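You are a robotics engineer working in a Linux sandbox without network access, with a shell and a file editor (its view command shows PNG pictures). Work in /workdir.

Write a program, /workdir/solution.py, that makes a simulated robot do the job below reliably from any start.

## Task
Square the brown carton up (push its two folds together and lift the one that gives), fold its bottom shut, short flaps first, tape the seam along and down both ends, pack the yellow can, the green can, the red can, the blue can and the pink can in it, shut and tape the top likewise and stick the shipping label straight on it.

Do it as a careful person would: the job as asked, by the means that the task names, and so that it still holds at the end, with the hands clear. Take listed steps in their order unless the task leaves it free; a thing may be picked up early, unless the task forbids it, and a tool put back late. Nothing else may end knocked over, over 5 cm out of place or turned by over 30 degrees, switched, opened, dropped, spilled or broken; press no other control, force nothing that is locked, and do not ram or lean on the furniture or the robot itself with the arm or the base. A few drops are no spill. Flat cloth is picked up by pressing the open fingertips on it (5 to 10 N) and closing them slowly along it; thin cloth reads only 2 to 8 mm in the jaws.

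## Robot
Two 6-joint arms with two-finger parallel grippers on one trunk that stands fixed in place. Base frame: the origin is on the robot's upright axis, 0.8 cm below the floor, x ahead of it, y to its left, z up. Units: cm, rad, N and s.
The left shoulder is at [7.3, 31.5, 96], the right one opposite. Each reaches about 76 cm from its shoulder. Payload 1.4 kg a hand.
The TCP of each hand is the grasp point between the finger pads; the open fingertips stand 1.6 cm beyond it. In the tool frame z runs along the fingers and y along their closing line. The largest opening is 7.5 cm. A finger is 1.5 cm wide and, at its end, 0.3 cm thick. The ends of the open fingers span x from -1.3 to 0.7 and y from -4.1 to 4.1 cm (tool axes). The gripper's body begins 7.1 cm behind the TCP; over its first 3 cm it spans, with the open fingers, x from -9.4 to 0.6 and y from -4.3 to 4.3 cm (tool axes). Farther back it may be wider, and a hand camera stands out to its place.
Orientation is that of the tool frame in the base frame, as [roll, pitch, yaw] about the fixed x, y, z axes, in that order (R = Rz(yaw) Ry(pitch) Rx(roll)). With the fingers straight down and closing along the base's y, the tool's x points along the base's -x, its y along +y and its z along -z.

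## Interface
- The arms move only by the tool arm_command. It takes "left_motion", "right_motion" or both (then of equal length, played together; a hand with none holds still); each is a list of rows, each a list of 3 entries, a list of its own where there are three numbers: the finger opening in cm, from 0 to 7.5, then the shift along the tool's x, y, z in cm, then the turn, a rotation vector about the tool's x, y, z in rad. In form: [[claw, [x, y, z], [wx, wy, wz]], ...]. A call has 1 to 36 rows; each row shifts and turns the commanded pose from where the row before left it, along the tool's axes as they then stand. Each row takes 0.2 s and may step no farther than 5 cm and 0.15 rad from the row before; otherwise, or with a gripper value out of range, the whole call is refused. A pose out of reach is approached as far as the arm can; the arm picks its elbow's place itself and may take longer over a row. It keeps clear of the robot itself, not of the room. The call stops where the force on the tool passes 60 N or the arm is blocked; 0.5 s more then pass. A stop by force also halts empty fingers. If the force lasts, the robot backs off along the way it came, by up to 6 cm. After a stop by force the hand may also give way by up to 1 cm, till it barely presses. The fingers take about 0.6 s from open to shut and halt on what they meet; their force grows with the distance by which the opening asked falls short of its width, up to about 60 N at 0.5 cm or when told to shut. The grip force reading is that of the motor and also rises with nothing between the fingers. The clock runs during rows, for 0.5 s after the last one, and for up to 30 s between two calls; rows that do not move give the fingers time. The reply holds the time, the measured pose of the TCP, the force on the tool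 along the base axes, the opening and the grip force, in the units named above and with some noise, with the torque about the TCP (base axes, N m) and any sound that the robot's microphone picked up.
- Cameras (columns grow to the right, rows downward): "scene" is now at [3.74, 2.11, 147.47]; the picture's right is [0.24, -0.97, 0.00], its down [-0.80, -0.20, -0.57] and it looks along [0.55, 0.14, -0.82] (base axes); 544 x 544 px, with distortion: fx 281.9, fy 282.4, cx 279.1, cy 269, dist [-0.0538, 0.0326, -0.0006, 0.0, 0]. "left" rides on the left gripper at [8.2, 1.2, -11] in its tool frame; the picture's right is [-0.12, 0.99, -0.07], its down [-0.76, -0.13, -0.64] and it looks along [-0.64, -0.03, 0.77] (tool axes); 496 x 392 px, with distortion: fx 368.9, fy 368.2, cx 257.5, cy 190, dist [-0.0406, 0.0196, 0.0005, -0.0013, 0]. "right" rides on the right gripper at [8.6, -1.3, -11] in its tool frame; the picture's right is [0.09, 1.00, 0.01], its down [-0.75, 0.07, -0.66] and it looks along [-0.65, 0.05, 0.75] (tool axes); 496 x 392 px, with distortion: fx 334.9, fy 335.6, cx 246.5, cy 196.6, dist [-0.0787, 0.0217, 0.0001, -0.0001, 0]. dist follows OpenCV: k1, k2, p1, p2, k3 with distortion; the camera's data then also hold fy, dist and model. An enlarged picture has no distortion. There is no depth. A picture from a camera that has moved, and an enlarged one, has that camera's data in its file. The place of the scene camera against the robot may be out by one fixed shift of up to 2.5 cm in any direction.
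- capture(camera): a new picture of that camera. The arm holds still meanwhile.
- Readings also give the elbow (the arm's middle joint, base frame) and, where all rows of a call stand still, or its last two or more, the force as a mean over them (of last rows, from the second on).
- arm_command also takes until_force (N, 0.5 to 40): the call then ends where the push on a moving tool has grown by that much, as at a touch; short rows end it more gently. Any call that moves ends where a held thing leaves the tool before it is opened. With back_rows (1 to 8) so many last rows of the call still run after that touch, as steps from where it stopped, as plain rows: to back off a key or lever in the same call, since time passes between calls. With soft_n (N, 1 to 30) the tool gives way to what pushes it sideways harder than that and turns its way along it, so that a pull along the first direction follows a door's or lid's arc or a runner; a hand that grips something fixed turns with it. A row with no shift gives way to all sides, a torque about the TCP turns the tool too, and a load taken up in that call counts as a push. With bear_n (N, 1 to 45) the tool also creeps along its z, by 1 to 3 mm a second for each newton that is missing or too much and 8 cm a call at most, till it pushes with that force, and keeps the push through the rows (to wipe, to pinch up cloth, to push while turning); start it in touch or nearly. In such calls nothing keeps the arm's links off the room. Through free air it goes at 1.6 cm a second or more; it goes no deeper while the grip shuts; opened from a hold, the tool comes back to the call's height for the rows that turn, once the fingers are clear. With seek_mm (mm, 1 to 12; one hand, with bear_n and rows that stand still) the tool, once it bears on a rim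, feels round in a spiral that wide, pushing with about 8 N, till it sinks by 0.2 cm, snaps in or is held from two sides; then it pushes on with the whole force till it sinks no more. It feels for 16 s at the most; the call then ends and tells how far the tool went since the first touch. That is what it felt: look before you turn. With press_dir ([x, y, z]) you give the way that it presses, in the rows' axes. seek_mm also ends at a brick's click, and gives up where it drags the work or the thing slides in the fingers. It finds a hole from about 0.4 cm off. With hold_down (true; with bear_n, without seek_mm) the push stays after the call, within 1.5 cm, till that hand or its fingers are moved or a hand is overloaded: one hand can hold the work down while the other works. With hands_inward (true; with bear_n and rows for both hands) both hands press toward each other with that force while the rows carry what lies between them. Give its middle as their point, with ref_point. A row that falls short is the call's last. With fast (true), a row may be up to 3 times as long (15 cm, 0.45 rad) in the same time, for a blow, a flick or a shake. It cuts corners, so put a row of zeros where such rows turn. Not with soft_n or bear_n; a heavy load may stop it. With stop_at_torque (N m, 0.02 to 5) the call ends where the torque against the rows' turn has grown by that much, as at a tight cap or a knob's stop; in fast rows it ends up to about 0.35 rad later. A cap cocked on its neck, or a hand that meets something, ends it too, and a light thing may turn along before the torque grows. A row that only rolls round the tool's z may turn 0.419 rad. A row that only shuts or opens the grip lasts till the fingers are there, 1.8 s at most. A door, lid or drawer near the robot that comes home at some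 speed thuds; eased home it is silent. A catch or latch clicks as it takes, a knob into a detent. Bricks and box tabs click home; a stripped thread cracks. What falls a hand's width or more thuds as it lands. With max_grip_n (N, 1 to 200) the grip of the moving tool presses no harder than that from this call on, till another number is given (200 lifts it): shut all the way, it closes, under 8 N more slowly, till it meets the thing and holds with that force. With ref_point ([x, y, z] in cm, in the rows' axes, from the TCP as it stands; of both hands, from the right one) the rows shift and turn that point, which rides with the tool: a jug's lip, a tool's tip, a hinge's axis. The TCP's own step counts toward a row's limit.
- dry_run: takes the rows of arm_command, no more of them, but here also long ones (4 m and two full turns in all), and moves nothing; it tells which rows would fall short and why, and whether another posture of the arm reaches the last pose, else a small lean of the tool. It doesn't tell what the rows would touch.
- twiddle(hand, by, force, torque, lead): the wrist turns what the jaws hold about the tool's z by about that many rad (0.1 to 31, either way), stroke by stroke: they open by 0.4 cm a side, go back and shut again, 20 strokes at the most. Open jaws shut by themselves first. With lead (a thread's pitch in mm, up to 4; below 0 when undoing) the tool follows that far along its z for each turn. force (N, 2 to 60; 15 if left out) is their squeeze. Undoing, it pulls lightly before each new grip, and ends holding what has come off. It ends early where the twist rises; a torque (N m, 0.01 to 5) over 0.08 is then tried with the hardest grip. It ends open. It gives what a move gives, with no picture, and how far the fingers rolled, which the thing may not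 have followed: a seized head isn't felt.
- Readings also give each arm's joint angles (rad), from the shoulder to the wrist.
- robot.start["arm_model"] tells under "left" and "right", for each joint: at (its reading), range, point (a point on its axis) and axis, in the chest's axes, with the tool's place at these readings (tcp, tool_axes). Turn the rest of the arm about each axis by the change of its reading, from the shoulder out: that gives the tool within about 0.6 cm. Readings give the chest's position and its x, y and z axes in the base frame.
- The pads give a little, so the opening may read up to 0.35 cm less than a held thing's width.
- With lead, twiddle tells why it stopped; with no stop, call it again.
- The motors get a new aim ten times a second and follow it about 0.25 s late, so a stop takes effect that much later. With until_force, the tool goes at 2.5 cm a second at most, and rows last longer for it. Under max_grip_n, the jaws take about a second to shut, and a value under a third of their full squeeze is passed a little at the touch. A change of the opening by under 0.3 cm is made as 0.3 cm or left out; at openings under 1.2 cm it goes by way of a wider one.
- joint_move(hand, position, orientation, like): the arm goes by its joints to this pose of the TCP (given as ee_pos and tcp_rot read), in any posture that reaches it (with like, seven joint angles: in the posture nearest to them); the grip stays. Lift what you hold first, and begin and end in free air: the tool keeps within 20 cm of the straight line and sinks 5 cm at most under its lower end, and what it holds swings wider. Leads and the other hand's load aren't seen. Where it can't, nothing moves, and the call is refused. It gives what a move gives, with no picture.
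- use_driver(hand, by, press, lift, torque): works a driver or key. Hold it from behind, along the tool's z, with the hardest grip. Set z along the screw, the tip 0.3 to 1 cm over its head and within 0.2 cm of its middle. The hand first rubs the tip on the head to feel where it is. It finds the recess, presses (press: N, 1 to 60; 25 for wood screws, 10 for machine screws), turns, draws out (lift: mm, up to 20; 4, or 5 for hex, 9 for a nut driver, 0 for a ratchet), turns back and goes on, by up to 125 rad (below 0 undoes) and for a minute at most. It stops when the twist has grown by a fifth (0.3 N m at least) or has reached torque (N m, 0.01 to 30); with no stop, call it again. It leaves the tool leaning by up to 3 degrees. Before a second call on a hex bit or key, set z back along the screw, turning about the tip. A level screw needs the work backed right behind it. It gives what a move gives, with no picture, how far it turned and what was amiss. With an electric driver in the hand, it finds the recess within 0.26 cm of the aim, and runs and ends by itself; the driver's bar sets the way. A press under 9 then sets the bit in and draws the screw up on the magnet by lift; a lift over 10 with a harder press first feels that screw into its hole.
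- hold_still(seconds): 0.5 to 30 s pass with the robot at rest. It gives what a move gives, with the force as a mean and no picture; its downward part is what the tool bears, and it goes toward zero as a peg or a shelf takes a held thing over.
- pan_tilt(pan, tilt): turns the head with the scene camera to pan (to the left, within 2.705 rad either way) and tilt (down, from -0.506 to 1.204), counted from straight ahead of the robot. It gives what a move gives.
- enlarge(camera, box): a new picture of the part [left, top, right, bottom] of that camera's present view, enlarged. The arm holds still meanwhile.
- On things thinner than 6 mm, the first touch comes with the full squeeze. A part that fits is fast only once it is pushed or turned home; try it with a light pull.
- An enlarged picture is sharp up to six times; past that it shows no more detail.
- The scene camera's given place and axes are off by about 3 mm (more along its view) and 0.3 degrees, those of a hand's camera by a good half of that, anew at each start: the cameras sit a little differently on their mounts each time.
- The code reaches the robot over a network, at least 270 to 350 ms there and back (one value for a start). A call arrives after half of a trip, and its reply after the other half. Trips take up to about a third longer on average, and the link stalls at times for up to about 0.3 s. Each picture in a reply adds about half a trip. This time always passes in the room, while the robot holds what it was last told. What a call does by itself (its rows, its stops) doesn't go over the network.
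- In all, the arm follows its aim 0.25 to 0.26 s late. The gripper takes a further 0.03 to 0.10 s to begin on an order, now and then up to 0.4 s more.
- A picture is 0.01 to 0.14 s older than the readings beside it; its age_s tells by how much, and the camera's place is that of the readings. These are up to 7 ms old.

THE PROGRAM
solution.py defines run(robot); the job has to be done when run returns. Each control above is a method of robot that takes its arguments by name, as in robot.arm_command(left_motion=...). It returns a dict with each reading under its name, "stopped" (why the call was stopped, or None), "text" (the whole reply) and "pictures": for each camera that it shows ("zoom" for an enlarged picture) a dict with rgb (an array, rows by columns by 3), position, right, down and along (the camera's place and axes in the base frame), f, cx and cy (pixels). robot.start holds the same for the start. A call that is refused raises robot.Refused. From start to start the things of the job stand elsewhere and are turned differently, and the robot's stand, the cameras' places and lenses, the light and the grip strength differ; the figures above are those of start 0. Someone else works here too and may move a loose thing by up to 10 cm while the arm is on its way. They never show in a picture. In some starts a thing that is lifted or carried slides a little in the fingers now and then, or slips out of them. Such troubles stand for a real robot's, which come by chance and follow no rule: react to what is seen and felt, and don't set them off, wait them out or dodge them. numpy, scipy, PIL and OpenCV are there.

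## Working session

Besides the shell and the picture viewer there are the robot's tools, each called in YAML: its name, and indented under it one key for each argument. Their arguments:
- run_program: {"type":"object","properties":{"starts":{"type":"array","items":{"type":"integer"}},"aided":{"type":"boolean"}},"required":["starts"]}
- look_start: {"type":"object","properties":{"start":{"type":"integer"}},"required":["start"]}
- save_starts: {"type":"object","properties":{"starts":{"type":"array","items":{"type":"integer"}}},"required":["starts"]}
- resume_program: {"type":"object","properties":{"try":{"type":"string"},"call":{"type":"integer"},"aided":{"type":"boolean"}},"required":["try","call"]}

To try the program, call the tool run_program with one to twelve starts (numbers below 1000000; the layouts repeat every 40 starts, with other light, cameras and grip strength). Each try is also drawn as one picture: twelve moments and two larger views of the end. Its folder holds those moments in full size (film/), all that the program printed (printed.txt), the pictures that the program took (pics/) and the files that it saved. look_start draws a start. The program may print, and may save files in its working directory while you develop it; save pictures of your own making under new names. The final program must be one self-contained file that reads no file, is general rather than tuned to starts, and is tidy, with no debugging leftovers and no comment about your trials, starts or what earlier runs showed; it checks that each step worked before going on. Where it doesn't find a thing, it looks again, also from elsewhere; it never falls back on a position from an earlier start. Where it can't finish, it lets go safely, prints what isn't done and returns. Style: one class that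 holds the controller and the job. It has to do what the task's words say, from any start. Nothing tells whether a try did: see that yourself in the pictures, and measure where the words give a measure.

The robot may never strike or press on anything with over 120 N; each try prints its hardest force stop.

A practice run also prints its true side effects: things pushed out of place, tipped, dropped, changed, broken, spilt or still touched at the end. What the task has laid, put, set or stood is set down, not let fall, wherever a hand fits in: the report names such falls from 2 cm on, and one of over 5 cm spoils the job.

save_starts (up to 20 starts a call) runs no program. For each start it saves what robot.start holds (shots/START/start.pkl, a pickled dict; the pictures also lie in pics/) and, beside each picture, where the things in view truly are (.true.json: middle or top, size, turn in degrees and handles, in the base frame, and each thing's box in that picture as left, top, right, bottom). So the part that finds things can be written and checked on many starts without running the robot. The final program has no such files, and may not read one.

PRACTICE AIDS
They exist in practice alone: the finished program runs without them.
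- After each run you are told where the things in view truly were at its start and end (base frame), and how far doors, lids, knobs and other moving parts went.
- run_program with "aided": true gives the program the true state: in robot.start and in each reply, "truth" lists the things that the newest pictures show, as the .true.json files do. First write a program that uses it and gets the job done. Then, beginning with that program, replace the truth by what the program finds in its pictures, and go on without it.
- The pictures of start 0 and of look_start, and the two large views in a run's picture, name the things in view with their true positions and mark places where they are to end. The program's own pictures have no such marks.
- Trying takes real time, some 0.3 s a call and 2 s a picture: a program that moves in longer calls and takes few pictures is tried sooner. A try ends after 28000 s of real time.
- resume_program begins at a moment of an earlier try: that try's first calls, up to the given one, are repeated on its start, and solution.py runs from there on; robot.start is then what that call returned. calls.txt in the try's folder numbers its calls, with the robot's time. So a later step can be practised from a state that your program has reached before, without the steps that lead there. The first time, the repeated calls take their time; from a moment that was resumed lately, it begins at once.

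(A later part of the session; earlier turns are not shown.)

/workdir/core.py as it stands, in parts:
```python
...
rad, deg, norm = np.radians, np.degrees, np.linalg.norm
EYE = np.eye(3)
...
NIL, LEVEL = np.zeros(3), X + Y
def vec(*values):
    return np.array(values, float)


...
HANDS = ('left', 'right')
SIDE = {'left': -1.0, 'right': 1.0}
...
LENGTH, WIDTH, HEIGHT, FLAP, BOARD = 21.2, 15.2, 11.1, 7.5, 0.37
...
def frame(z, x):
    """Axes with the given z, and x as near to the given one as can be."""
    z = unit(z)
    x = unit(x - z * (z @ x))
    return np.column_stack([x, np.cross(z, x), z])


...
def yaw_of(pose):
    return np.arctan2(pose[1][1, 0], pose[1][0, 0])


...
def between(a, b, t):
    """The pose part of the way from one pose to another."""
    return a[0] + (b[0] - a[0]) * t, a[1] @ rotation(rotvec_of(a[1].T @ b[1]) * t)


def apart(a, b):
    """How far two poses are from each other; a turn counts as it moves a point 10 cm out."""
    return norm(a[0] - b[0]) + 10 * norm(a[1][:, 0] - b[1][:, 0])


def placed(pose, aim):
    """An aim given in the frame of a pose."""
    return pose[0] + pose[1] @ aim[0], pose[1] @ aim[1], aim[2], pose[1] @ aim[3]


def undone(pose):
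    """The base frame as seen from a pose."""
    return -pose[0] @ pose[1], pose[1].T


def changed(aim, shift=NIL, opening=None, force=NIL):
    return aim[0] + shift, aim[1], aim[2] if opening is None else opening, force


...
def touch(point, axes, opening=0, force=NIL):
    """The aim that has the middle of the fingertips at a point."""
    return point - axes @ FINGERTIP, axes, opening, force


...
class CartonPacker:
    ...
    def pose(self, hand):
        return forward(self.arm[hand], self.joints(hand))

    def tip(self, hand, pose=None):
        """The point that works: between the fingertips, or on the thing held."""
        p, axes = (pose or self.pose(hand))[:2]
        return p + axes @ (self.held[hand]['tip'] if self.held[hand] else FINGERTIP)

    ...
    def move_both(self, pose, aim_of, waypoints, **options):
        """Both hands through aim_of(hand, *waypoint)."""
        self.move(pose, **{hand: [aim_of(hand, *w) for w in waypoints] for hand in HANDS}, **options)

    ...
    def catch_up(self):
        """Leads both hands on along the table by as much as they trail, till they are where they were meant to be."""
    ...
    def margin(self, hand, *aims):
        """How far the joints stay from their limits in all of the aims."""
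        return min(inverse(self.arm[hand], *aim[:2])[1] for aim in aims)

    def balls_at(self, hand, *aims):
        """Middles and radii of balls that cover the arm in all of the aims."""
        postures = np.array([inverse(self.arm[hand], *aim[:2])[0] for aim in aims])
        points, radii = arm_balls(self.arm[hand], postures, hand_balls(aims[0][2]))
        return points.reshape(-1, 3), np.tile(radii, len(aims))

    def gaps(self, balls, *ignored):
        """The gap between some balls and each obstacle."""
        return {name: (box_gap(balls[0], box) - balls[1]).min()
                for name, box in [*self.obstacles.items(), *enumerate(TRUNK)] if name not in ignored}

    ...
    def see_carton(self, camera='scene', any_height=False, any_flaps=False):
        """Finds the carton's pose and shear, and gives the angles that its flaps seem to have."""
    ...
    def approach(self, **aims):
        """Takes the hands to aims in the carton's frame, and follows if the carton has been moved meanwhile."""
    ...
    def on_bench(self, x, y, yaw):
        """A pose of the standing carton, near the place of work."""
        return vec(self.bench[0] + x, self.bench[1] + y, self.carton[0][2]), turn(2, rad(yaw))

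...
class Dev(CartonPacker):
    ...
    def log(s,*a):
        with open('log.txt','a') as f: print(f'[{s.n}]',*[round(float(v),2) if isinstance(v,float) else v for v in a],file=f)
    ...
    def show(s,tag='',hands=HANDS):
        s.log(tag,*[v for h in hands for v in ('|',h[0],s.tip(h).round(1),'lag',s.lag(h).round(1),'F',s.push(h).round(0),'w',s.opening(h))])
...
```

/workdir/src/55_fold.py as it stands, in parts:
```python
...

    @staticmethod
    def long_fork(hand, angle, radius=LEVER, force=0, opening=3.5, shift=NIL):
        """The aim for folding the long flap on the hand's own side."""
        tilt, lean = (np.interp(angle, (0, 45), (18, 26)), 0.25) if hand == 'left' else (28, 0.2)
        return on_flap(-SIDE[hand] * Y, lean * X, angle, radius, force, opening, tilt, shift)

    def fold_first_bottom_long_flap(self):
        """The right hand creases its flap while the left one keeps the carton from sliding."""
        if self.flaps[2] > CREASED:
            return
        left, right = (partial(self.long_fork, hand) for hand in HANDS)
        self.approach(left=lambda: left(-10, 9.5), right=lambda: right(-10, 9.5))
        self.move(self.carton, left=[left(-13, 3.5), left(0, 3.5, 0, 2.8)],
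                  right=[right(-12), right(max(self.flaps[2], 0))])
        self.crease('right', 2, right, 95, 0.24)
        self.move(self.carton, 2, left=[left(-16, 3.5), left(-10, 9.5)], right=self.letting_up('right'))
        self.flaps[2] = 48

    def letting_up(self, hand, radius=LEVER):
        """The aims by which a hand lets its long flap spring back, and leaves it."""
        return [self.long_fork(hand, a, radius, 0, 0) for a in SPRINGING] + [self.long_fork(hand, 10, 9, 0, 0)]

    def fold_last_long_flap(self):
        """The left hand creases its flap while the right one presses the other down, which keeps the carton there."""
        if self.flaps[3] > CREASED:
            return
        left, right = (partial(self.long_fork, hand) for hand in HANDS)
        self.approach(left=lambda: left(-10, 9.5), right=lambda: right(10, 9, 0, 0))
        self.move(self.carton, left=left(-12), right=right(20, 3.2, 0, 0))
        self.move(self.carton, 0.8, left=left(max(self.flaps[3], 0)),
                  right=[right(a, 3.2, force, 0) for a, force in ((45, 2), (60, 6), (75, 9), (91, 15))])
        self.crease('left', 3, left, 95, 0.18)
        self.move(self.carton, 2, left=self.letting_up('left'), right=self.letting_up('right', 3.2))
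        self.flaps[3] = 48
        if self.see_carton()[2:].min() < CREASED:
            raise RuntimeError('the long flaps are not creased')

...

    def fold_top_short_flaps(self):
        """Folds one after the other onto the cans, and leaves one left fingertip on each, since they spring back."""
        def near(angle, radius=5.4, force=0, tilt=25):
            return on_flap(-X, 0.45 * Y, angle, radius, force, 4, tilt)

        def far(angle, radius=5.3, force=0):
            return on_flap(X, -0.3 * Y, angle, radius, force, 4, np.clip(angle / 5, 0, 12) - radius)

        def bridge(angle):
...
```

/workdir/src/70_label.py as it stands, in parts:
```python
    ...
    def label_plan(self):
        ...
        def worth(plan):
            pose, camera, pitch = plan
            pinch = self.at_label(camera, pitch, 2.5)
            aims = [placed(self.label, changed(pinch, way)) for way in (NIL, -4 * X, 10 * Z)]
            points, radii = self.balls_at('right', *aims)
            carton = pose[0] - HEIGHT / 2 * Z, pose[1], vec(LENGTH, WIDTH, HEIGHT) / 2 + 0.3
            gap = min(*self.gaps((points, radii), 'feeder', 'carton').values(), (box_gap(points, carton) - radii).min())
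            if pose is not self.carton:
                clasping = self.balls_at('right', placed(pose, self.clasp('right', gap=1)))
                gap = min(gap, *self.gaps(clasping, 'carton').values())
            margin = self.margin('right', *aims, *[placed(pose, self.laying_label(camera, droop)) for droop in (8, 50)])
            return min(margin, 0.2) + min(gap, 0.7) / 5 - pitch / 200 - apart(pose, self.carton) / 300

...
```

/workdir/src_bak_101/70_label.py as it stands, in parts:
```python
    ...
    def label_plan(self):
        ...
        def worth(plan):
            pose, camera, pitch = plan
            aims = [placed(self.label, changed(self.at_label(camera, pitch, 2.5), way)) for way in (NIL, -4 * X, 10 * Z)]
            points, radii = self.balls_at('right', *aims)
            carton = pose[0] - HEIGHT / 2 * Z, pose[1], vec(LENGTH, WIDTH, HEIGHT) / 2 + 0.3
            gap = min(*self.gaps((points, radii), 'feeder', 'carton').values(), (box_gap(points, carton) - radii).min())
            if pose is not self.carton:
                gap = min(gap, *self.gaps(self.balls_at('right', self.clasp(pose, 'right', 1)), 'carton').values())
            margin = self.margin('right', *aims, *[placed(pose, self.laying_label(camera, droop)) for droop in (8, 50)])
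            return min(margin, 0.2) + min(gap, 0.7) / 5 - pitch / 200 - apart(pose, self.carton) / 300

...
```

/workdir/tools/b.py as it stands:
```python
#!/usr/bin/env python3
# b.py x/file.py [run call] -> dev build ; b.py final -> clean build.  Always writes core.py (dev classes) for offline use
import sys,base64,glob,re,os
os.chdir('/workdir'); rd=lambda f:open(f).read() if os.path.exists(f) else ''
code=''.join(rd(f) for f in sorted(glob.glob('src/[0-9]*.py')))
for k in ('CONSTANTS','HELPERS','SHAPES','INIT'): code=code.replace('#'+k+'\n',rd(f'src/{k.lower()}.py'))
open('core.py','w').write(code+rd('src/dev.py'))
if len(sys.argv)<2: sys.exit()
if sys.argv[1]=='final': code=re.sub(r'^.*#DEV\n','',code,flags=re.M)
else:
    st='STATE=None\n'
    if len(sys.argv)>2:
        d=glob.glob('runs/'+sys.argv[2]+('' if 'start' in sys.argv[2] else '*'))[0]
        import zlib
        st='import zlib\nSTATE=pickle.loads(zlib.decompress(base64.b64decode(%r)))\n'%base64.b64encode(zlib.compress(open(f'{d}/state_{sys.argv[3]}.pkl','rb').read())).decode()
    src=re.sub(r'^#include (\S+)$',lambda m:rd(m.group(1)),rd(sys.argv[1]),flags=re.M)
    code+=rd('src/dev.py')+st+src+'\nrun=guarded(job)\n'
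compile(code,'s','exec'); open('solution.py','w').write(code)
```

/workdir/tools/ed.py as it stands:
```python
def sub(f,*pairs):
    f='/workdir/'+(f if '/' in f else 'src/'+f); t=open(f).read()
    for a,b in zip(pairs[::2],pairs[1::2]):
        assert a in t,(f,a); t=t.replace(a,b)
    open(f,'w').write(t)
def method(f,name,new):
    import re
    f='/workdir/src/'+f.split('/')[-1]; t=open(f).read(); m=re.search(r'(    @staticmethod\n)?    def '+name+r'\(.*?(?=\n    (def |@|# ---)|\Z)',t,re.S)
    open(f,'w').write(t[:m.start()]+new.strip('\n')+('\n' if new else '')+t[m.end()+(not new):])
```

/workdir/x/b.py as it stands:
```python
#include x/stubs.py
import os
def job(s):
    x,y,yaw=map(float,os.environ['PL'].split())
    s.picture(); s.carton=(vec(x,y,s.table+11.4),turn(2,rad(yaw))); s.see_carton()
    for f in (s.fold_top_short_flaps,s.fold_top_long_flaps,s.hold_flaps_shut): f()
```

```bash
cd /workdir && python3 - <<'EOF'
import sys; sys.path.insert(0,'tools')
from ed import *
s=open('src/55_fold.py').read()
a=s.index('    @staticmethod\n    def clasp('); b=s.index('    def fold_top_short_flaps')
s=s[:a]+'''    @staticmethod
    def clasp(pose, hand, gap=0, force=0, rise=0):
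        """The aim with shut fingers against a long wall of the packed carton, bearing some of its weight."""
        out, lean = -SIDE[hand] * Y, vec(0.1 + 0.3 * SIDE[hand] * yaw_of(pose), 0, -0.34)
        return placed(pose, touch(out * ((WIDTH + BOARD) / 2 + gap) + (rise - 3.5) * Z, frame(lean - out, 0.3 * Z - X),
                                  0, force * (0.22 * Z - out)))

    def slide_carton(self, goal):
        """Takes the packed carton between both hands and leads it to a pose, and on by what it is seen to trail."""
        def move(*waypoints):
            self.move_both((NIL, EYE), partial(self.clasp, self.carton), waypoints, step=1)

        def trail(hand):
            return self.tip(hand, self.clasp(goal, hand)) - self.tip(hand, self.clasp(self.carton, hand))

        if apart(self.carton, goal) < 2:
            return
        self.approach(**{hand: lambda hand=hand: placed(undone(self.carton), self.clasp(self.carton, hand, 3, 0, 3))
                         for hand in HANDS})
        move((1.7,), (0,), (0, SQ[0]))
        self.move(step=1, **{hand: [self.clasp(between(self.carton, goal, t), hand, 0, SQ[0]) for t in (0.3, 0.6, 1)]
                             for hand in HANDS})
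        self.carton = between(self.carton, goal, 0.7)
        self.see_carton()
        for _ in range(4):
            self.log('tips', *[((self.tip(h) - self.carton[0]) @ self.carton[1]).round(1) for h in HANDS], 'err', (self.carton[0] - goal[0])[:2].round(1), round(deg(yaw_of(self.carton) - yaw_of(goal))))  #DEV
            if apart(self.carton, goal) < 1.6:
                break
            self.move(step=0.7, **{hand: changed(aim, SQ[1] * trail(hand), force=aim[3]) for hand, aim in self.aim.items()})
            self.see_carton()
        move((0,), (1,), (2.5, 0, 4))
        self.see_carton()
        if apart(self.carton, goal) > 4:
            raise RuntimeError('the carton does not follow the hands')

'''+s[b:]
open('src/55_fold.py','w').write(s)
sub('src/70_label.py',"""                clasping = self.balls_at('right', placed(pose, self.clasp('right', gap=1)))
                gap = min(gap, *self.gaps(clasping, 'carton').values())
""","""                gap = min(gap, *self.gaps(self.balls_at('right', self.clasp(pose, 'right', 1)), 'carton').values())
""")
EOF
cat > x/sl.py <<'EOF'
SQ=[12,0.6]
def job(s):
    A,B,C,P=[s.on_bench(*v) for v in ((-2,5.5,7),(0.5,0,-16),(1,3,22),(-3,9,-18))]
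    for v in ((12,0.6),(15,0.6)):
        SQ[:]=v
        for n,g in zip('ABCP',(A,B,C,P)):
            with suppress(RuntimeError): s.slide_carton(g)
            s.log('RES',n,v,(s.carton[0]-g[0])[:2].round(1),round(deg(yaw_of(s.carton)-yaw_of(g))))
EOF
python3 tools/b.py x/sl.py 114_start301 396
```

```text
(no output)
```

resume_program:
  try: "114_start301"
  call: 396

```text
start 301: the program ran to its end; ended at 985 s after 116 calls; force stops 0; side effects: none; picture: runs/118_start301/film.png
truly, at the start (base frame, cm): brown carton middle [44.3, 0.0, 74.3], turned -87.0 degrees; yellow can middle [47.8, 37.5, 78.3], turned 66.0 degrees; brown carton inside top [39.4, -0.3, 82.0], turned -87.0 degrees; green can middle [38.0, 26.4, 78.3], turned 153.0 degrees; red can middle [42.8, 17.5, 78.3], turned 177.0 degrees; blue can middle [63.1, 26.8, 78.3], turned 140.0 degrees; pink can middle [30.6, 20.7, 78.3], turned 64.0 degrees; brown carton back bottom flap middle [35.8, -15.5, 75.2], turned to 0.0 degrees (shut 90.0, open 0.0); brown carton front bottom flap middle [35.0, -0.5, 74.3], turned to 0.0 degrees (shut 90.0, open 0.0); brown carton left bottom flap middle [35.2, 2.5, 74.9], turned to 0.0 degrees (shut 90.0, open 0.0); brown carton back wall middle [45.2, -15.0, 75.2], turned to 178.0 degrees (shut 90.0, open 0.0); brown carton left wall middle [44.2, 3.0, 74.9], turned to 2.0 degrees (shut 90.0, open 0.0); brown carton back top flap middle [54.5, -14.5, 75.2], turned to 0.0 degrees (shut 90.0, open 0.0); brown carton front top flap middle [53.7, 0.5, 74.3], turned to 0.0 degrees (shut 90.0, open 0.0); brown carton left top flap middle [53.2, 3.5, 74.9], turned to 0.0 degrees (shut 90.0, open 0.0)
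truly, at the end (base frame, cm): brown carton middle [33.2, 2.8, 79.8], turned 154.0 degrees; yellow can middle [40.0, 4.4, 79.0], turned 101.0 degrees; green can middle [34.3, 6.7, 78.8], turned -40.0 degrees; red can middle [28.0, 10.0, 79.0], turned 44.0 degrees; blue can middle [40.2, 12.8, 78.9], turned -167.0 degrees; pink can middle [33.7, 15.2, 79.0], turned -52.0 degrees; brown carton back top flap middle [39.3, 17.0, 89.2], turned to -0.4 degrees (shut 90.0, open 0.0); brown carton front top flap middle [33.3, 2.9, 89.2], turned to 1.5 degrees (shut 90.0, open 0.0); brown carton back wall middle [39.3, 16.9, 79.8], turned to 92.6 degrees (shut 90.0, open 0.0); brown carton back bottom flap middle [37.7, 13.5, 74.3], turned to 90.0 degrees (shut 90.0, open 0.0); brown carton front bottom flap middle [34.9, 6.3, 74.3], turned to 90.0 degrees (shut 90.0, open 0.0); brown carton right top flap middle [26.6, 14.5, 88.8], turned to -0.2 degrees (shut 90.0, open 0.0); brown carton left top flap middle [45.9, 5.2, 88.8], turned to -0.2 degrees (shut 90.0, open 0.0); brown carton right wall middle [26.7, 14.5, 79.8], turned to 87.4 degrees (shut 90.0, open 0.0); brown carton right bottom flap middle [30.2, 13.0, 74.7], turned to 89.7 degrees (shut 90.0, open 0.0); brown carton left wall middle [45.9, 5.2, 79.8], turned to 87.4 degrees (shut 90.0, open 0.0)
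truly, parts that move: brown carton back bottom flap turns from 90 (shut) to 0 (open) degrees: 0 at the start, 0 to 90.2 on the way, 90 at the end; brown carton front bottom flap turns from 90 (shut) to 0 (open) degrees: 0 at the start, 0 to 90.2 on the way, 90 at the end; brown carton left bottom flap turns from 90 (shut) to 0 (open) degrees: 0 at the start, 0 to 89.9 on the way, 89.7 at the end; brown carton back wall turns from 90 (shut) to 0 (open) degrees: 178 at the start, 92.5 to 178 on the way, 92.6 at the end; brown carton left wall turns from 90 (shut) to 0 (open) degrees: 2 at the start, 2 to 87.5 on the way, 87.4 at the end; brown carton back top flap turns from 90 (shut) to 0 (open) degrees: 0 at the start, -0.4 to 0 on the way, -0.4 at the end; brown carton front top flap turns from 90 (shut) to 0 (open) degrees: 0 at the start, 0 to 3 on the way, 1.5 at the end; brown carton left top flap turns from 90 (shut) to 0 (open) degrees: 0 at the start, -0.2 to 0 on the way, -0.2 at the end
```

```bash
cd /workdir && grep -v "see carton" runs/118_start301/log.txt | cut -c1-110
```

```text
[403] tips [ 0.7  7.9 -2.5] [ 0.4 -7.8 -3. ] err [-1.4  1.2] -20
[405] tips [-0.5  7.9 -3. ] [ 0.5 -7.6 -2.9] err [-0.2 -0.2] -12
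[407] tips [-3.3  8.4 -3.1] [ 1.3 -6.4 -2.9] err [ 0.8 -1.1] -12
[409] tips [-2.8  7.7 -3.1] [ 0.5 -7.8 -2.8] err [0.9 0.8] 5
[413] RES A (12, 0.6) [0.8 0.4] 7
[419] tips [-0.6  7.6 -3. ] [-1.1 -7.7 -2.4] err [1.6 0.5] 2
[421] tips [-0.4  7.7 -2.9] [-0.9 -7.6 -2.4] err [ 0.9 -0. ] 2
[423] RES B (12, 0.6) [ 0.9 -0. ] 2
[429] tips [-0.4  6.8 -2.4] [-1.1 -8.7 -3.2] err [1.7 1.3] -13
[431] tips [-3.   7.8 -2.9] [-0.1 -7.5 -3.1] err [1.8 0.2] -21
[433] tips [-5.3  7.8 -3.2] [ 0.  -7.6 -3.1] err [1.7 0.2] -21
[435] tips [-8.3  7.9 -3.3] [-0.  -7.6 -3.1] err [1.6 0.2] -9
[439] RES C (12, 0.6) [8.5 3.8] -12
[443] LEANT 12.48
[446] LEANT 10.67
[448] tips [-5.2  7.8 -2.4] [-2.  -7.7 -1.9] err [ 6.5 -1.6] 7
[450] tips [-5.2  7.9 -2.4] [-2.1 -7.7 -2. ] err [ 2.9 -0.8] 6
[452] tips [-5.3  7.8 -2.4] [-2.1 -7.7 -2. ] err [ 1.7 -0.4] 5
[454] tips [-5.2  7.9 -2.4] [-2.1 -7.7 -1.9] err [ 0.7 -0.3] 4
[456] RES P (12, 0.6) [ 0.7 -0.3] 5
[462] tips [ 0.2  7.8 -2.8] [-0.1 -7.7 -2.9] err [-0.7  0.9] -16
[464] tips [ 0.2  7.7 -2.6] [ 0.1 -7.6 -2.9] err [-0.8  0.3] -13
[466] tips [-0.8  8.6 -2.7] [ 1.  -6.5 -2.8] err [-0. -1.] -9
[468] tips [ 0.1  7.6 -2.8] [ 0.1 -7.8 -2.7] err [0.2 0.5] 9
[472] RES A (15, 0.6) [0.2 0.5] 9
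[478] tips [-0.5  7.5 -3.1] [-0.6 -7.7 -2.4] err [1.  0.5] 3
[480] RES B (15, 0.6) [1.  0.5] 3
[486] tips [ 0.3  6.4 -2.6] [-1.2 -8.8 -3. ] err [0.6 1.7] -11
[488] tips [-0.5  7.2 -2.6] [-0.5 -7.9 -3. ] err [0.9 0.8] -17
[490] tips [-1.6  7.7 -2.7] [ 0.1 -7.4 -3. ] err [ 0.9 -0.4] -15
[492] tips [-4.7  7.8 -2.9] [ 0.1 -7.5 -3. ] err [ 1.4 -0.2] -8
[496] RES C (15, 0.6) [0.1 0.8] 4
[502] tips [ 0.2  7.8 -2.6] [ 0.8 -7.7 -0.2] err [ 1.8 -1.6] 31
[504] tips [ 0.1  6.5 -2.5] [-1.6 -8.5  1.7] err [1.6 0.7] 32
[506] tips [ 3.2  7.7 -2.5] [-1.3 -7.7  0.4] err [ 0.1 -0.4] 17
[508] tips [ 5.1  8.2 -2.3] [ 0.1 -7.9  0.3] err [-2.1  1. ] -3
[512] RES P (15, 0.6) [-2.5  1.1] -7
[512] CHECKPOINT end t 984.6
```

```bash
cd /workdir && python3 - <<'EOF'
import sys; sys.path.insert(0,'tools')
from ed import *
s=open('src/55_fold.py').read()
a=s.index('    @staticmethod\n    def clasp('); b=s.index('    def fold_top_short_flaps')
s=s[:a]+'''    @staticmethod
    def clasp(pose, hand, gap=0, force=0, rise=0):
        """The aim with shut fingers against a long wall of the packed carton, bearing some of its weight."""
        out, lean = -SIDE[hand] * Y, vec(0.1 + 0.3 * SIDE[hand] * yaw_of(pose), 0, -0.34)
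        return touch(out * ((WIDTH + BOARD) / 2 + gap) + (rise - 3.5) * Z, frame(lean - out, 0.3 * Z - X), 0,
                     force * (0.22 * Z - out))

    def slide_carton(self, goal):
        """Takes the packed carton to a pose between both hands."""
        for slack in (2, 2, 3, 3, 4):
            if abs(yaw_of(goal) - yaw_of(self.carton)) > rad(3 * slack):
                self.swivel_carton(goal[1])
            elif norm(goal[0] - self.carton[0]) > 0.7 * slack:
                self.drag_carton(goal[0])
            else:
                return
        raise RuntimeError('the carton does not follow the hands')

    def swivel_carton(self, axes):
        """Turns it on the spot between open fingers, which set the direction of its walls but slide along them."""
        def fork(hand, camera, gap=0, force=0, rise=0):
            out = -SIDE[hand] * Y
            return touch(out * (WIDTH / 2 + BOARD + gap) + (rise - 3.2) * Z, frame(-0.75 * Z - out, camera * out), 7.5,
                         force * (0.08 * Z - out))

        def worth(hand, camera):
            aims = [placed(pose, fork(hand, camera, 1.5)) for pose in poses]
            return min(10 * self.margin(hand, *aims), *self.gaps(self.balls_at(hand, *aims), 'carton').values())

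        def hold(hand, *waypoint):
            return fork(hand, cameras[hand], *waypoint)

        def turning():
            return [between(self.carton, (self.carton[0], axes), t) for t in (0, 0.3, 0.6, 1)]

        poses = turning()
        cameras = {hand: max((1, -1), key=partial(worth, hand)) for hand in HANDS}
        self.log('swivel', cameras, [round(float(worth(h, cameras[h])), 1) for h in HANDS])  #DEV
        self.approach(**{hand: partial(hold, hand, 3, 0, 3) for hand in HANDS})
        self.move_both(self.carton, hold, [(1.5,), (0,), (0, 14)], step=1)
        self.move(step=1, **{hand: [placed(pose, hold(hand, 0, 14)) for pose in turning()] for hand in HANDS})
        self.show('swivelled')  #DEV
        self.carton = self.carton[0], axes
        self.move_both(self.carton, hold, [(0,), (1,), (2.5, 0, 4)], step=1)
        self.see_carton()

    def drag_carton(self, place):
        """Leads it straight to a place between shut fingers, and on by as much as it is seen to trail."""
        def hold(hand, *waypoint):
            return self.clasp(self.carton, hand, *waypoint)

        self.approach(**{hand: partial(hold, hand, 3, 0, 3) for hand in HANDS})
        self.move_both(self.carton, hold, [(1.7,), (0,), (0, 12)], step=1)
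        led, axes = self.carton
        for _ in range(3):
            led = led + place - self.carton[0]
            self.move_both((led, axes), hold, [(0, 12)], step=1)
            self.carton = place, axes
            self.see_carton()
            self.log('tips', *[((self.tip(h) - self.carton[0]) @ self.carton[1]).round(1) for h in HANDS])  #DEV
            if not 0.8 < norm(place - self.carton[0]) < 3.5:
                break
        led = self.carton[0] + (np.mean([self.tip(hand) for hand in HANDS], 0) - self.carton[0]) * LEVEL
        self.move_both((led, self.carton[1]), hold, [(0,), (1,), (2.5, 0, 4)], step=1)
        self.see_carton()

'''+s[b:]
open('src/55_fold.py','w').write(s)
sub('src/70_label.py',"""                gap = min(gap, *self.gaps(self.balls_at('right', self.clasp(pose, 'right', 1)), 'carton').values())
""","""                clasping = self.balls_at('right', placed(pose, self.clasp(pose, 'right', 1)))
                gap = min(gap, *self.gaps(clasping, 'carton').values())
""")
EOF
cat > x/sl.py <<'EOF'
def job(s):
    A,B,C,P=[s.on_bench(*v) for v in ((-2,5.5,7),(0.5,0,-16),(1,3,22),(-3,9,-18))]
    for v in range(2):
        for n,g in zip('ABCP',(A,B,C,P)):
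            try: s.slide_carton(g)
            except RuntimeError as e: s.log('RES fail',e)
            s.log('RES',n,(s.carton[0]-g[0])[:2].round(1),round(deg(yaw_of(s.carton)-yaw_of(g))),s.reading['t'])
EOF
python3 tools/b.py x/sl.py 114_start301 396
```

```text
(no output)
```

resume_program:
  try: "114_start301"
  call: 396

```text
start 301: the program ran to its end; ended at 1271 s after 203 calls; force stops 0; side effects: none; picture: runs/119_start301/film.png
truly, at the start (base frame, cm): brown carton middle [44.3, 0.0, 74.3], turned -87.0 degrees; yellow can middle [47.8, 37.5, 78.3], turned 66.0 degrees; brown carton inside top [39.4, -0.3, 82.0], turned -87.0 degrees; green can middle [38.0, 26.4, 78.3], turned 153.0 degrees; red can middle [42.8, 17.5, 78.3], turned 177.0 degrees; blue can middle [63.1, 26.8, 78.3], turned 140.0 degrees; pink can middle [30.6, 20.7, 78.3], turned 64.0 degrees; brown carton back bottom flap middle [35.8, -15.5, 75.2], turned to 0.0 degrees (shut 90.0, open 0.0); brown carton front bottom flap middle [35.0, -0.5, 74.3], turned to 0.0 degrees (shut 90.0, open 0.0); brown carton left bottom flap middle [35.2, 2.5, 74.9], turned to 0.0 degrees (shut 90.0, open 0.0); brown carton back wall middle [45.2, -15.0, 75.2], turned to 178.0 degrees (shut 90.0, open 0.0); brown carton left wall middle [44.2, 3.0, 74.9], turned to 2.0 degrees (shut 90.0, open 0.0); brown carton back top flap middle [54.5, -14.5, 75.2], turned to 0.0 degrees (shut 90.0, open 0.0); brown carton front top flap middle [53.7, 0.5, 74.3], turned to 0.0 degrees (shut 90.0, open 0.0); brown carton left top flap middle [53.2, 3.5, 74.9], turned to 0.0 degrees (shut 90.0, open 0.0)
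truly, at the end (base frame, cm): brown carton middle [38.0, 2.0, 79.8], turned 165.0 degrees; yellow can middle [44.6, 5.0, 79.0], turned 113.0 degrees; brown carton inside top [40.0, 9.4, 74.9], turned 165.0 degrees; green can middle [38.3, 6.0, 78.8], turned -29.0 degrees; red can middle [31.5, 7.9, 79.0], turned 54.0 degrees; blue can middle [43.0, 13.4, 79.0], turned -155.0 degrees; pink can middle [36.1, 14.3, 79.0], turned -39.0 degrees; shipping label middle [44.8, -52.7, 81.6], turned -94.0 degrees; brown carton back top flap middle [41.3, 16.9, 89.2], turned to 1.4 degrees (shut 90.0, open 0.0); brown carton front top flap middle [38.0, 2.1, 89.2], turned to 1.4 degrees (shut 90.0, open 0.0); brown carton back wall middle [41.3, 17.0, 79.8], turned to 92.6 degrees (shut 90.0, open 0.0); brown carton back bottom flap middle [40.3, 13.3, 74.3], turned to 90.0 degrees (shut 90.0, open 0.0); brown carton left top flap middle [50.0, 6.8, 88.8], turned to -0.2 degrees (shut 90.0, open 0.0); brown carton front bottom flap middle [39.0, 5.7, 74.3], turned to 90.0 degrees (shut 90.0, open 0.0); brown carton right top flap middle [29.3, 12.2, 88.8], turned to -0.2 degrees (shut 90.0, open 0.0); brown carton left wall middle [50.0, 6.8, 79.8], turned to 87.4 degrees (shut 90.0, open 0.0)
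truly, parts that move: brown carton back bottom flap turns from 90 (shut) to 0 (open) degrees: 0 at the start, 0 to 90.2 on the way, 90 at the end; brown carton front bottom flap turns from 90 (shut) to 0 (open) degrees: 0 at the start, 0 to 90.2 on the way, 90 at the end; brown carton left bottom flap turns from 90 (shut) to 0 (open) degrees: 0 at the start, 0 to 89.9 on the way, 89.7 at the end; brown carton back wall turns from 90 (shut) to 0 (open) degrees: 178 at the start, 92.5 to 178 on the way, 92.6 at the end; brown carton left wall turns from 90 (shut) to 0 (open) degrees: 2 at the start, 2 to 87.5 on the way, 87.4 at the end; brown carton back top flap turns from 90 (shut) to 0 (open) degrees: 0 at the start, -0.4 to 5.5 on the way, 1.4 at the end; brown carton front top flap turns from 90 (shut) to 0 (open) degrees: 0 at the start, 0 to 12.8 on the way, 1.4 at the end; brown carton left top flap turns from 90 (shut) to 0 (open) degrees: 0 at the start, -0.2 to 0 on the way, -0.2 at the end
```

```bash
cd /workdir && grep -v "swivelled" runs/119_start301/log.txt | sed -E 's/see carton \[ *([^ ]+) +([^ ]+) +[^ ]+ +([^ ]+) .*/see \1 \2 \3/; s/^\[[0-9]+\] //' | cut -c1-110 | tr '\n' '|' | sed 's/\(RES[^|]*\)|/\1\n/g'
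```

```text
swivel {'left': -1, 'right': 1} [3.8, 6.8]|see 37.8 8.5 -18.|see 37.8 8.5 -18.|swivel {'left': -1, 'right': 1} [3.7, 6.7]|see 37.8 8.5 -18.|see 37.8 8.6 -17.|swivel {'left': -1, 'right': 1} [3.8, 6.8]|see 37.8 8.6 -17.|see 37.8 8.6 -17.|swivel {'left': -1, 'right': 1} [3.8, 6.8]|see 37.8 8.6 -17.|see 37.8 8.6 -17.|swivel {'left': -1, 'right': 1} [3.8, 6.8]|see 37.8 8.6 -17.|see 37.3 8.6 4.|RES fail the carton does not follow the hands
RES A [-1.7  3.1] -3 884.4
swivel {'left': -1, 'right': 1} [4.3, 6.8]|see 37.3 8.6 4.|see 37.3 9. -12.|see 37.3 9. -12.|see 39.8 1.4 -24.|tips [ 1.5  7.8 -2.4] [ 0.5 -7.8 -3.1]|see 40.9 0.1 -22.|tips [ 1.9  7.7 -2.2] [ 0.5 -7.9 -3.1]|see 40.9 0.1 -22.|RES B [-0.6  0.1] -6 917.5
swivel {'left': 1, 'right': 1} [2.3, 2.3]|see 40.9 0.1 -22.|see 40.4 -0.8 18.|see 40.4 -0.8 18.|see 41. 2.1 25.|tips [ 0.2  7.7 -2.9] [ 1.1 -7.7 -2.5]|see 41.4 3.1 22.|tips [ 0.2  7.6 -2.8] [ 1.1 -7.7 -2.6]|see 41.4 3.2 22.|RES C [-0.6  0.2] 0 960.7
swivel {'left': 1, 'right': 1} [2.2, 3.2]|see 41.5 3.2 22.|see 41.5 3.4 -4.|swivel {'left': -1, 'right': 1} [4.0, 6.9]|see 41.5 3.4 -4.|see 41.5 4. -14.|see 41.5 4. -14.|see 41.6 7.4 0.|tips [-1.4  8.7 -2.2] [-1.7 -6.9 -2.7]|see 41.6 7.6 0.|swivel {'left': -1, 'right': 1} [2.7, 6.9]|see 41.6 8.5 7.|see 41.6 8.5 6.|see 41.3 9. -14.|see 41.3 9. -14.|see 41.2 8.9 -14.|tips [-2.5  7.8 -2.7] [-1.1 -7.6 -2.6]|see 40.5 8.2 -14.|tips [-5.3  7.7 -2.8] [-1.8 -7.7 -2.4]|see 39.4 8.3 -12.|tips [-6.7  7.9 -2.8] [-1.9 -7.6 -2.4]|see 39.4 8.3 -12.|RES fail the carton does not follow the hands
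RES P [ 1.4 -0.7] 6 1061.3
swivel {'left': -1, 'right': 1} [5.1, 6.7]|see 39.4 8.2 -12.|see 39.2 8.2 5.|see 39.2 8.2 5.|see 39.7 6. -4.|tips [-0.7  7.9 -2.6] [-0.4 -7.4 -3.1]|see 39.5 5.6 -2.|tips [-0.7  7.9 -2.6] [-0.5 -7.5 -3. ]|see 39.5 5.6 -2.|RES A [0.5 0.1] -9 1101.2
swivel {'left': -1, 'right': 1} [4.6, 6.9]|see 39.5 5.5 -2.|see 39.5 5.9 -12.|see 39.5 5.9 -12.|see 40.6 0.8 -19.|tips [ 0.9  7.8 -2.5] [-0.3 -7.6 -3.1]|see 41.2 0. -18.|tips [ 0.8  7.8 -2.5] [-0.5 -7.6 -3.1]|see 41.2 -0. -18.|RES B [-0.3 -0. ] -2 1139.8
swivel {'left': 1, 'right': 1} [3.4, 2.3]|see 41.2 -0. -18.|see 41. 0.1 10.|swivel {'left': 1, 'right': -1} [5.4, 3.2]|see 41. -0.2 7.|see 40.9 -0.9 18.|see 40.9 -1. 18.|see 41.2 2.4 24.|tips [-0.1  7.6 -2.8] [ 0.5 -7.7 -2.8]|see 41.5 2.9 23.|tips [-0.   7.6 -2.8] [ 0.7 -7.7 -2.7]|see 41.4 2.9 23.|RES C [-0.6 -0.1] 1 1196.0
swivel {'left': 1, 'right': 1} [2.3, 2.9]|see 41.4 2.9 23.|see 41.5 3.2 -1.|swivel {'left': -1, 'right': 1} [4.0, 6.8]|see 41.5 3.2 -1.|see 41.6 3.9 -14.|see 41.6 3.9 -14.|see 41.4 8.4 5.|tips [-0.6  7.7 -1.9] [-2.6 -7.7 -2.8]|see 38.8 9. 5.|tips [-0.4  7.8 -2. ] [-2.7 -7.7 -2.7]|see 38.8 9. 5.|swivel {'left': -1, 'right': 1} [3.2, 6.9]|see 38.8 9. 5.|see 38.8 9.6 -14.|RES P [0.8 0.6] 4 1270.6
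CHECKPOINT end t 1270.6|
```

```bash
cd /workdir && python3 - <<'EOF'
import sys; sys.path.insert(0,'tools')
from ed import *
s=open('src/55_fold.py').read()
a=s.index('    @staticmethod\n    def clasp('); b=s.index('    def fold_top_short_flaps')
s=s[:a]+'''    @staticmethod
    def clasp(pose, way, hand, gap=0, squeeze=0, rise=0):
        """The aim with shut fingers against a long wall of the packed carton, bearing some of its weight.

        The hands face each other to shift it (way 0), and are staggered to turn it left (1) or right (-1).
        """
        out, lean = -SIDE[hand] * Y, vec(0.1 + 0.3 * SIDE[hand] * yaw_of(pose), 0, -0.34)
        point = out * ((WIDTH + BOARD) / 2 + gap) + vec(way * (3 * way + 5.5 * SIDE[hand]), 0, rise - 3.5)
        force = squeeze * (5 if way else 12) * (0.22 * Z - out)
        return placed(pose, touch(point, frame(lean - out, 0.3 * Z - X), 0, force))

    def push_carton(self, goal):
        """Takes the packed carton between both hands and leads it toward a pose."""
        def move(pose, *waypoints):
            self.move_both((NIL, EYE), partial(self.clasp, pose, way), waypoints, step=1)

        def beside(hand):
            return placed(undone(self.carton), self.clasp(self.carton, way, hand, 3, 0, 3))

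        twist, aside = yaw_of(goal) - yaw_of(self.carton), (goal[0] - self.carton[0]) @ self.carton[1][:, 1]
        way, before = np.sign(twist) if abs(twist) > 0.12 and -20 < aside / twist < 8 else 0, self.carton
        self.approach(**{hand: partial(beside, hand) for hand in HANDS})
        if apart(self.carton, before) > 2:
            return
        self.log('way', way)  #DEV
        move(self.carton, (1.7,), (0,), (0, 1))
        poses = [between(self.carton, goal, t) for t in (0.3, 0.6, 1)]
        self.move(step=1, **{hand: [self.clasp(pose, way, hand, 0, 1) for pose in poses] for hand in HANDS})
        self.catch_up()
        move(goal, (0, 1), (0,), (1,), (2.5, 0, 4))
        self.carton = goal
        self.see_carton()

    def slide_carton(self, goal):
        for slack in (2, 2.5, 3):
            if apart(self.carton, goal) > slack:
                self.push_carton(goal)
        if apart(self.carton, goal) > 4:
            raise RuntimeError('the carton does not follow the hands')

'''+s[b:]
open('src/55_fold.py','w').write(s)
sub('src/70_label.py',"""                clasping = self.balls_at('right', placed(pose, self.clasp(pose, 'right', 1)))
""","""                clasping = self.balls_at('right', self.clasp(pose, 1, 'right', 1))
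""")
EOF
python3 tools/b.py x/sl.py 114_start301 396
cat > tools/slog.sh <<'EOF'
#!/bin/bash
grep -v "swivelled" /workdir/runs/$1/log.txt | sed -E 's/see carton \[ *([^ ]+) +([^ ]+) +[^ ]+ +([^ ]+) .*/see \1 \2 \3/; s/^\[[0-9]+\] //; s/ +-?0\. *\]/]/g' | cut -c1-110 | uniq | tr '\n' '|' | sed 's/\(RES[^|]*\)|/\1\n/g'
EOF
chmod +x tools/slog.sh
```

```text
(no output)
```

resume_program:
  try: "114_start301"
  call: 396

```text
start 301: the program ran to its end; ended at 989 s after 96 calls; force stops 0; side effects: none; picture: runs/120_start301/film.png
truly, at the start (base frame, cm): brown carton middle [44.3, 0.0, 74.3], turned -87.0 degrees; yellow can middle [47.8, 37.5, 78.3], turned 66.0 degrees; brown carton inside top [39.4, -0.3, 82.0], turned -87.0 degrees; green can middle [38.0, 26.4, 78.3], turned 153.0 degrees; red can middle [42.8, 17.5, 78.3], turned 177.0 degrees; blue can middle [63.1, 26.8, 78.3], turned 140.0 degrees; pink can middle [30.6, 20.7, 78.3], turned 64.0 degrees; brown carton back bottom flap middle [35.8, -15.5, 75.2], turned to 0.0 degrees (shut 90.0, open 0.0); brown carton front bottom flap middle [35.0, -0.5, 74.3], turned to 0.0 degrees (shut 90.0, open 0.0); brown carton left bottom flap middle [35.2, 2.5, 74.9], turned to 0.0 degrees (shut 90.0, open 0.0); brown carton back wall middle [45.2, -15.0, 75.2], turned to 178.0 degrees (shut 90.0, open 0.0); brown carton left wall middle [44.2, 3.0, 74.9], turned to 2.0 degrees (shut 90.0, open 0.0); brown carton back top flap middle [54.5, -14.5, 75.2], turned to 0.0 degrees (shut 90.0, open 0.0); brown carton front top flap middle [53.7, 0.5, 74.3], turned to 0.0 degrees (shut 90.0, open 0.0); brown carton left top flap middle [53.2, 3.5, 74.9], turned to 0.0 degrees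 (shut 90.0, open 0.0)
truly, at the end (base frame, cm): brown carton middle [38.6, 1.0, 79.8], turned 166.0 degrees; yellow can middle [44.9, 3.9, 79.0], turned 113.0 degrees; brown carton inside top [40.5, 8.4, 74.9], turned 166.0 degrees; green can middle [38.8, 5.0, 78.8], turned -28.0 degrees; red can middle [32.1, 7.1, 79.0], turned 53.0 degrees; blue can middle [43.5, 12.3, 78.9], turned -156.0 degrees; pink can middle [36.6, 13.4, 79.0], turned -42.0 degrees; brown carton back top flap middle [41.8, 16.1, 89.2], turned to -0.4 degrees (shut 90.0, open 0.0); brown carton front top flap middle [38.6, 1.0, 89.2], turned to 0.5 degrees (shut 90.0, open 0.0); brown carton back wall middle [41.8, 16.0, 79.8], turned to 92.6 degrees (shut 90.0, open 0.0); brown carton back bottom flap middle [40.8, 12.3, 74.3], turned to 90.0 degrees (shut 90.0, open 0.0); brown carton front bottom flap middle [39.5, 4.7, 74.3], turned to 90.0 degrees (shut 90.0, open 0.0); brown carton right top flap middle [29.8, 11.1, 88.8], turned to -0.2 degrees (shut 90.0, open 0.0); brown carton right wall middle [29.8, 11.2, 79.8], turned to 87.4 degrees (shut 90.0, open 0.0); brown carton left top flap middle [50.6, 5.9, 88.8], turned to -0.2 degrees (shut 90.0, open 0.0); brown carton right bottom flap middle [33.6, 10.4, 74.7], turned to 89.7 degrees (shut 90.0, open 0.0)
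truly, parts that move: brown carton back bottom flap turns from 90 (shut) to 0 (open) degrees: 0 at the start, 0 to 90.2 on the way, 90 at the end; brown carton front bottom flap turns from 90 (shut) to 0 (open) degrees: 0 at the start, 0 to 90.2 on the way, 90 at the end; brown carton left bottom flap turns from 90 (shut) to 0 (open) degrees: 0 at the start, 0 to 89.9 on the way, 89.7 at the end; brown carton back wall turns from 90 (shut) to 0 (open) degrees: 178 at the start, 92.6 to 178 on the way, 92.6 at the end; brown carton left wall turns from 90 (shut) to 0 (open) degrees: 2 at the start, 2 to 87.4 on the way, 87.4 at the end; brown carton back top flap turns from 90 (shut) to 0 (open) degrees: 0 at the start, -0.4 to 0 on the way, -0.4 at the end; brown carton front top flap turns from 90 (shut) to 0 (open) degrees: 0 at the start, 0 to 0.5 on the way, 0.5 at the end; brown carton left top flap turns from 90 (shut) to 0 (open) degrees: 0 at the start, -0.2 to 0 on the way, -0.2 at the end
```

```bash
cd /workdir && tools/slog.sh 120_start301
```

```text
see 37.8 8.6 -18.|way 1.0|short [-1.5 -0.9] [ 0.7 -1.1]|short [-0.7 -0.4] [ 0.3 -0.4]|short [0.9 0.6] [-0.  -0.1]|see 35.4 4.1 -6.|way 1.0|short [-0.2 -0.] [ 0.8 -1.6]|short [ 0. -0.] [ 0.1  0.1]|see 35.4 5.1 1.|way 0|short [-0.   0.1] [ 2.6 -0.2]|short [-0.4 -0.2] [ 0.6 -0.5]|see 37.9 5.8 8.|RES A [-1.1  0.3] 1 859.2
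see 37.9 5.8 7.|way 0|short [-0.2 -0.5] [ 1.  -1.1]|short [ 0.4  0.3] [ 0.5  0.]|see 40.6 -0. -14.|RES B [-0.9] 2 873.8
see 40.6 -0. -14.|way 1.0|short [-0.5 -0.5] [-0.8  0.6]|short [ 0.1 -0.3] [-0.   0.8]|see 40.5 2.6 16.|RES C [-1.5 -0.4] -6 888.3
see 40.5 2.6 16.|way -1.0|short [-0.3 -0.2] [0.2 0.2]|see 40. 8.2 -15.|way 0|short [-1.4  0.3] [-1.5  0.3]|short [-0.2 -0.2] [-0.7 -0.1]|see 39.2 9. -11.|RES P [1.2] 7 916.6
see 39.2 9.1 -11.|way 1.0|short [-0.4 -0.8] [ 0.8 -0.5]|short [0.4 0.3] [ 0.4 -0.3]|see 37.8 5.2 10.|RES A [-1.2 -0.3] 3 931.5
see 37.7 5.2 10.|way 0|short [ 0.5 -0.3] [ 0.3 -0.5]|see 41.3 0.2 -15.|RES B [-0.2  0.2] 1 944.6
see 41.3 0.2 -15.|way 1.0|short [-0.  -0.3] [-0.1  0.3]|see 41.8 3.2 19.|RES C [-0.2  0.1] -3 957.8
see 41.8 3.2 19.|way -1.0|short [-0.5 -0.7] [-0.4  0.6]|short [ 0.1  0.3] [ 0.4 -0.2]|see 40.8 7.8 -20.|see 40.8 7.8 -21.|way 0|short [-1.2  0.1] [-1.3  0.]|short [-0.  0.] [-0.6  0.1]|see 39.4 8.8 -13.|RES P [ 1.4 -0.2] 5 988.1
CHECKPOINT end t 988.1|
```

```bash
cd /workdir && grep "CHECKPOINT shut_top" runs/114_start318/log.txt; n=$(grep "CHECKPOINT shut_top" runs/114_start318/log.txt | head -1 | sed 's/\[\([0-9]*\)\].*/\1/'); python3 tools/b.py x/sl.py 114_start318 $n; echo $n
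```

```text
[396] CHECKPOINT shut_top  t 793.1
396
```

resume_program:
  try: "114_start318"
  call: 396

```text
start 318: the program ran to its end; ended at 951 s after 83 calls; force stops 0; side effects: none; picture: runs/121_start318/film.png
truly, at the start (base frame, cm): brown carton middle [42.6, 4.3, 74.9], turned -87.0 degrees; yellow can middle [58.5, 36.0, 78.8], turned -33.0 degrees; brown carton inside top [37.7, 4.1, 82.5], turned -87.0 degrees; green can middle [43.1, 31.4, 78.8], turned 50.0 degrees; red can middle [30.8, 17.3, 78.8], turned -137.0 degrees; blue can middle [47.8, 19.1, 78.8], turned -32.0 degrees; pink can middle [60.8, 24.2, 78.8], turned -108.0 degrees; brown carton back bottom flap middle [34.0, -11.1, 75.8], turned to 0.0 degrees (shut 90.0, open 0.0); brown carton front bottom flap middle [33.3, 3.9, 74.9], turned to 0.0 degrees (shut 90.0, open 0.0); brown carton left bottom flap middle [33.5, 6.9, 75.5], turned to 0.0 degrees (shut 90.0, open 0.0); brown carton back wall middle [43.3, -10.7, 75.8], turned to 178.0 degrees (shut 90.0, open 0.0); brown carton left wall middle [42.5, 7.3, 75.5], turned to 2.0 degrees (shut 90.0, open 0.0); brown carton back top flap middle [52.7, -10.2, 75.8], turned to 0.0 degrees (shut 90.0, open 0.0); brown carton front top flap middle [52.0, 4.7, 74.9], turned to 0.0 degrees (shut 90.0, open 0.0); brown carton left top flap middle [51.5, 7.7, 75.5], turned to 0.0 degrees (shut 90.0, open 0.0)
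truly, at the end (base frame, cm): brown carton middle [37.4, 0.9, 80.4], turned 173.0 degrees; yellow can middle [43.8, 5.1, 79.5], turned -58.0 degrees; brown carton inside top [38.2, 8.5, 75.5], turned 173.0 degrees; green can middle [36.9, 6.0, 79.2], turned 92.0 degrees; red can middle [30.4, 7.2, 79.5], turned -45.0 degrees; blue can middle [41.7, 11.9, 79.5], turned -90.0 degrees; pink can middle [33.9, 13.4, 79.5], turned -157.0 degrees; shipping label middle [56.7, -40.6, 82.2], turned -87.0 degrees; brown carton back top flap middle [38.5, 16.2, 89.8], turned to -0.6 degrees (shut 90.0, open 0.0); brown carton front top flap middle [37.4, 0.9, 89.8], turned to 1.3 degrees (shut 90.0, open 0.0); brown carton back wall middle [38.5, 16.2, 80.4], turned to 92.6 degrees (shut 90.0, open 0.0); brown carton left top flap middle [48.6, 7.3, 89.4], turned to -1.2 degrees (shut 90.0, open 0.0); brown carton left wall middle [48.5, 7.3, 80.4], turned to 87.4 degrees (shut 90.0, open 0.0); brown carton back bottom flap middle [38.0, 12.4, 74.9], turned to 90.1 degrees (shut 90.0, open 0.0); brown carton right top flap middle [27.4, 9.7, 89.4], turned to 1.2 degrees (shut 90.0, open 0.0); brown carton front bottom flap middle [37.8, 4.7, 74.9], turned to 90.1 degrees (shut 90.0, open 0.0)
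truly, parts that move: brown carton back bottom flap turns from 90 (shut) to 0 (open) degrees: 0 at the start, -13.1 to 90.5 on the way, 90.1 at the end; brown carton front bottom flap turns from 90 (shut) to 0 (open) degrees: 0 at the start, -12.3 to 90.5 on the way, 90.1 at the end; brown carton left bottom flap turns from 90 (shut) to 0 (open) degrees: 0 at the start, -0.2 to 162 on the way, 89.7 at the end; brown carton back wall turns from 90 (shut) to 0 (open) degrees: 178 at the start, 45 to 178 on the way, 92.6 at the end; brown carton left wall turns from 90 (shut) to 0 (open) degrees: 2 at the start, 2 to 135 on the way, 87.4 at the end; brown carton back top flap turns from 90 (shut) to 0 (open) degrees: 0 at the start, -1.5 to 0.9 on the way, -0.6 at the end; brown carton front top flap turns from 90 (shut) to 0 (open) degrees: 0 at the start, -0.9 to 3.3 on the way, 1.3 at the end; brown carton left top flap turns from 90 (shut) to 0 (open) degrees: 0 at the start, -1.3 to 0 on the way, -1.2 at the end
```

```bash
cd /workdir && tools/slog.sh 121_start318
```

```text
see 38. 9.2 -18.|way 1.0|short [ 0.5  0.2] [ 0.4 -1.]|short [-0.2  0.1] [ 0.5 -0.4]|see 39. 5.8 15.|RES A [0.  0.3] 8 818.8
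see 39. 5.7 15.|way 0|short [ 0.9 -0.1] [-1.2  0.1]|short [-0.3  0.1] [ 0.  -0.1]|see 41.5 0. -15.|RES B [0.] 1 833.7
see 41.5 0. -15.|way 1.0|short [ 0.1  0.1] [ 0.8 -1.1]|short [ 0.1  0.1] [ 0.4 -0.8]|short [-0.3  0.] [ 0.1  0.1]|see 41.8 3.2 33.|RES C [-0.2  0.2] 11 850.1
see 41.8 3.2 33.|way -1.0|short [ 0.2  0.8] [-0.3 -0.5]|short [ 0.4  0.6] [-0.4 -0.2]|LEANT 10.99|see 38.5 9.4 -30.|LEANT 9.35|see 38.5 9.4 -30.|way 1.0|short [ 0.6  0.5] [-0.6 -0.6]|short [-0.   0.3] [ 0.3 -0.3]|see 38.2 8.6 -7.|RES P [ 0.2 -0.4] 11 878.7
see 38.2 8.6 -7.|way 1.0|short [ 0.6  0.2] [ 0.5 -1.2]|short [-0.3  0.1] [ 0.1 -0.1]|see 38.8 5.6 16.|RES A [-0.2  0.2] 9 891.7
see 38.8 5.6 16.|way 0|short [ 1.  -0.1] [-1.4  0.2]|short [-0.4  0.1] [ 0.6 -0.2]|see 42.1 -0.1 -14.|RES B [ 0.6 -0.1] 2 906.5
see 42.1 -0.1 -14.|way 1.0|short [ 0.3  0.2] [ 0.7 -1.1]|short [-0.2  0.1] [ 0.7 -0.5]|short [-0.1 -0.] [-0.4 -0.1]|see 42.2 3.4 32.|RES C [0.2 0.4] 10 922.8
see 42.1 3.4 32.|way -1.0|short [ 0.3  0.9] [-0.3 -0.5]|short [ 0.3  0.6] [-0.4 -0.4]|LEANT 10.99|see 38.8 9.2 -31.|LEANT 9.6|see 38.8 9.2 -31.|way 1.0|short [ 0.8  0.5] [-0.7 -0.8]|short [-0.1  0.3] [ 0.3 -0.1]|see 38.2 8.6 -6.|RES P [ 0.2 -0.4] 12 950.5
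CHECKPOINT end t 950.5|
```

```bash
cd /workdir && cat src/init.py | cut -c1-200; grep -n "fold_height" src/*.py | cut -c1-170
```

```text
        self.overview = self.white = self.table_outline = self.bench = self.gun_home = None
        self.table, self.cans, self.can_radius, self.can_height, self.packed = 0, {}, 2.65, 9, []
        self.carton, self.gun, self.label = ((height * Z, turn(2, -np.pi / 2)) for height in (0, 2.9, FEEDER[2]))
        self.fold_height, self.gun_aside = 0.3, False
        self.stance, self.shear, self.flaps, self.sounds = 'lying', 2, np.zeros(4), ''
src/50_square.py:106:        level['right'] += self.fold_height
src/50_square.py:113:            self.fold_height -= 0.15
src/50_square.py:122:                self.fold_height += 0.2
src/init.py:4:        self.fold_height, self.gun_aside = 0.3, False
```

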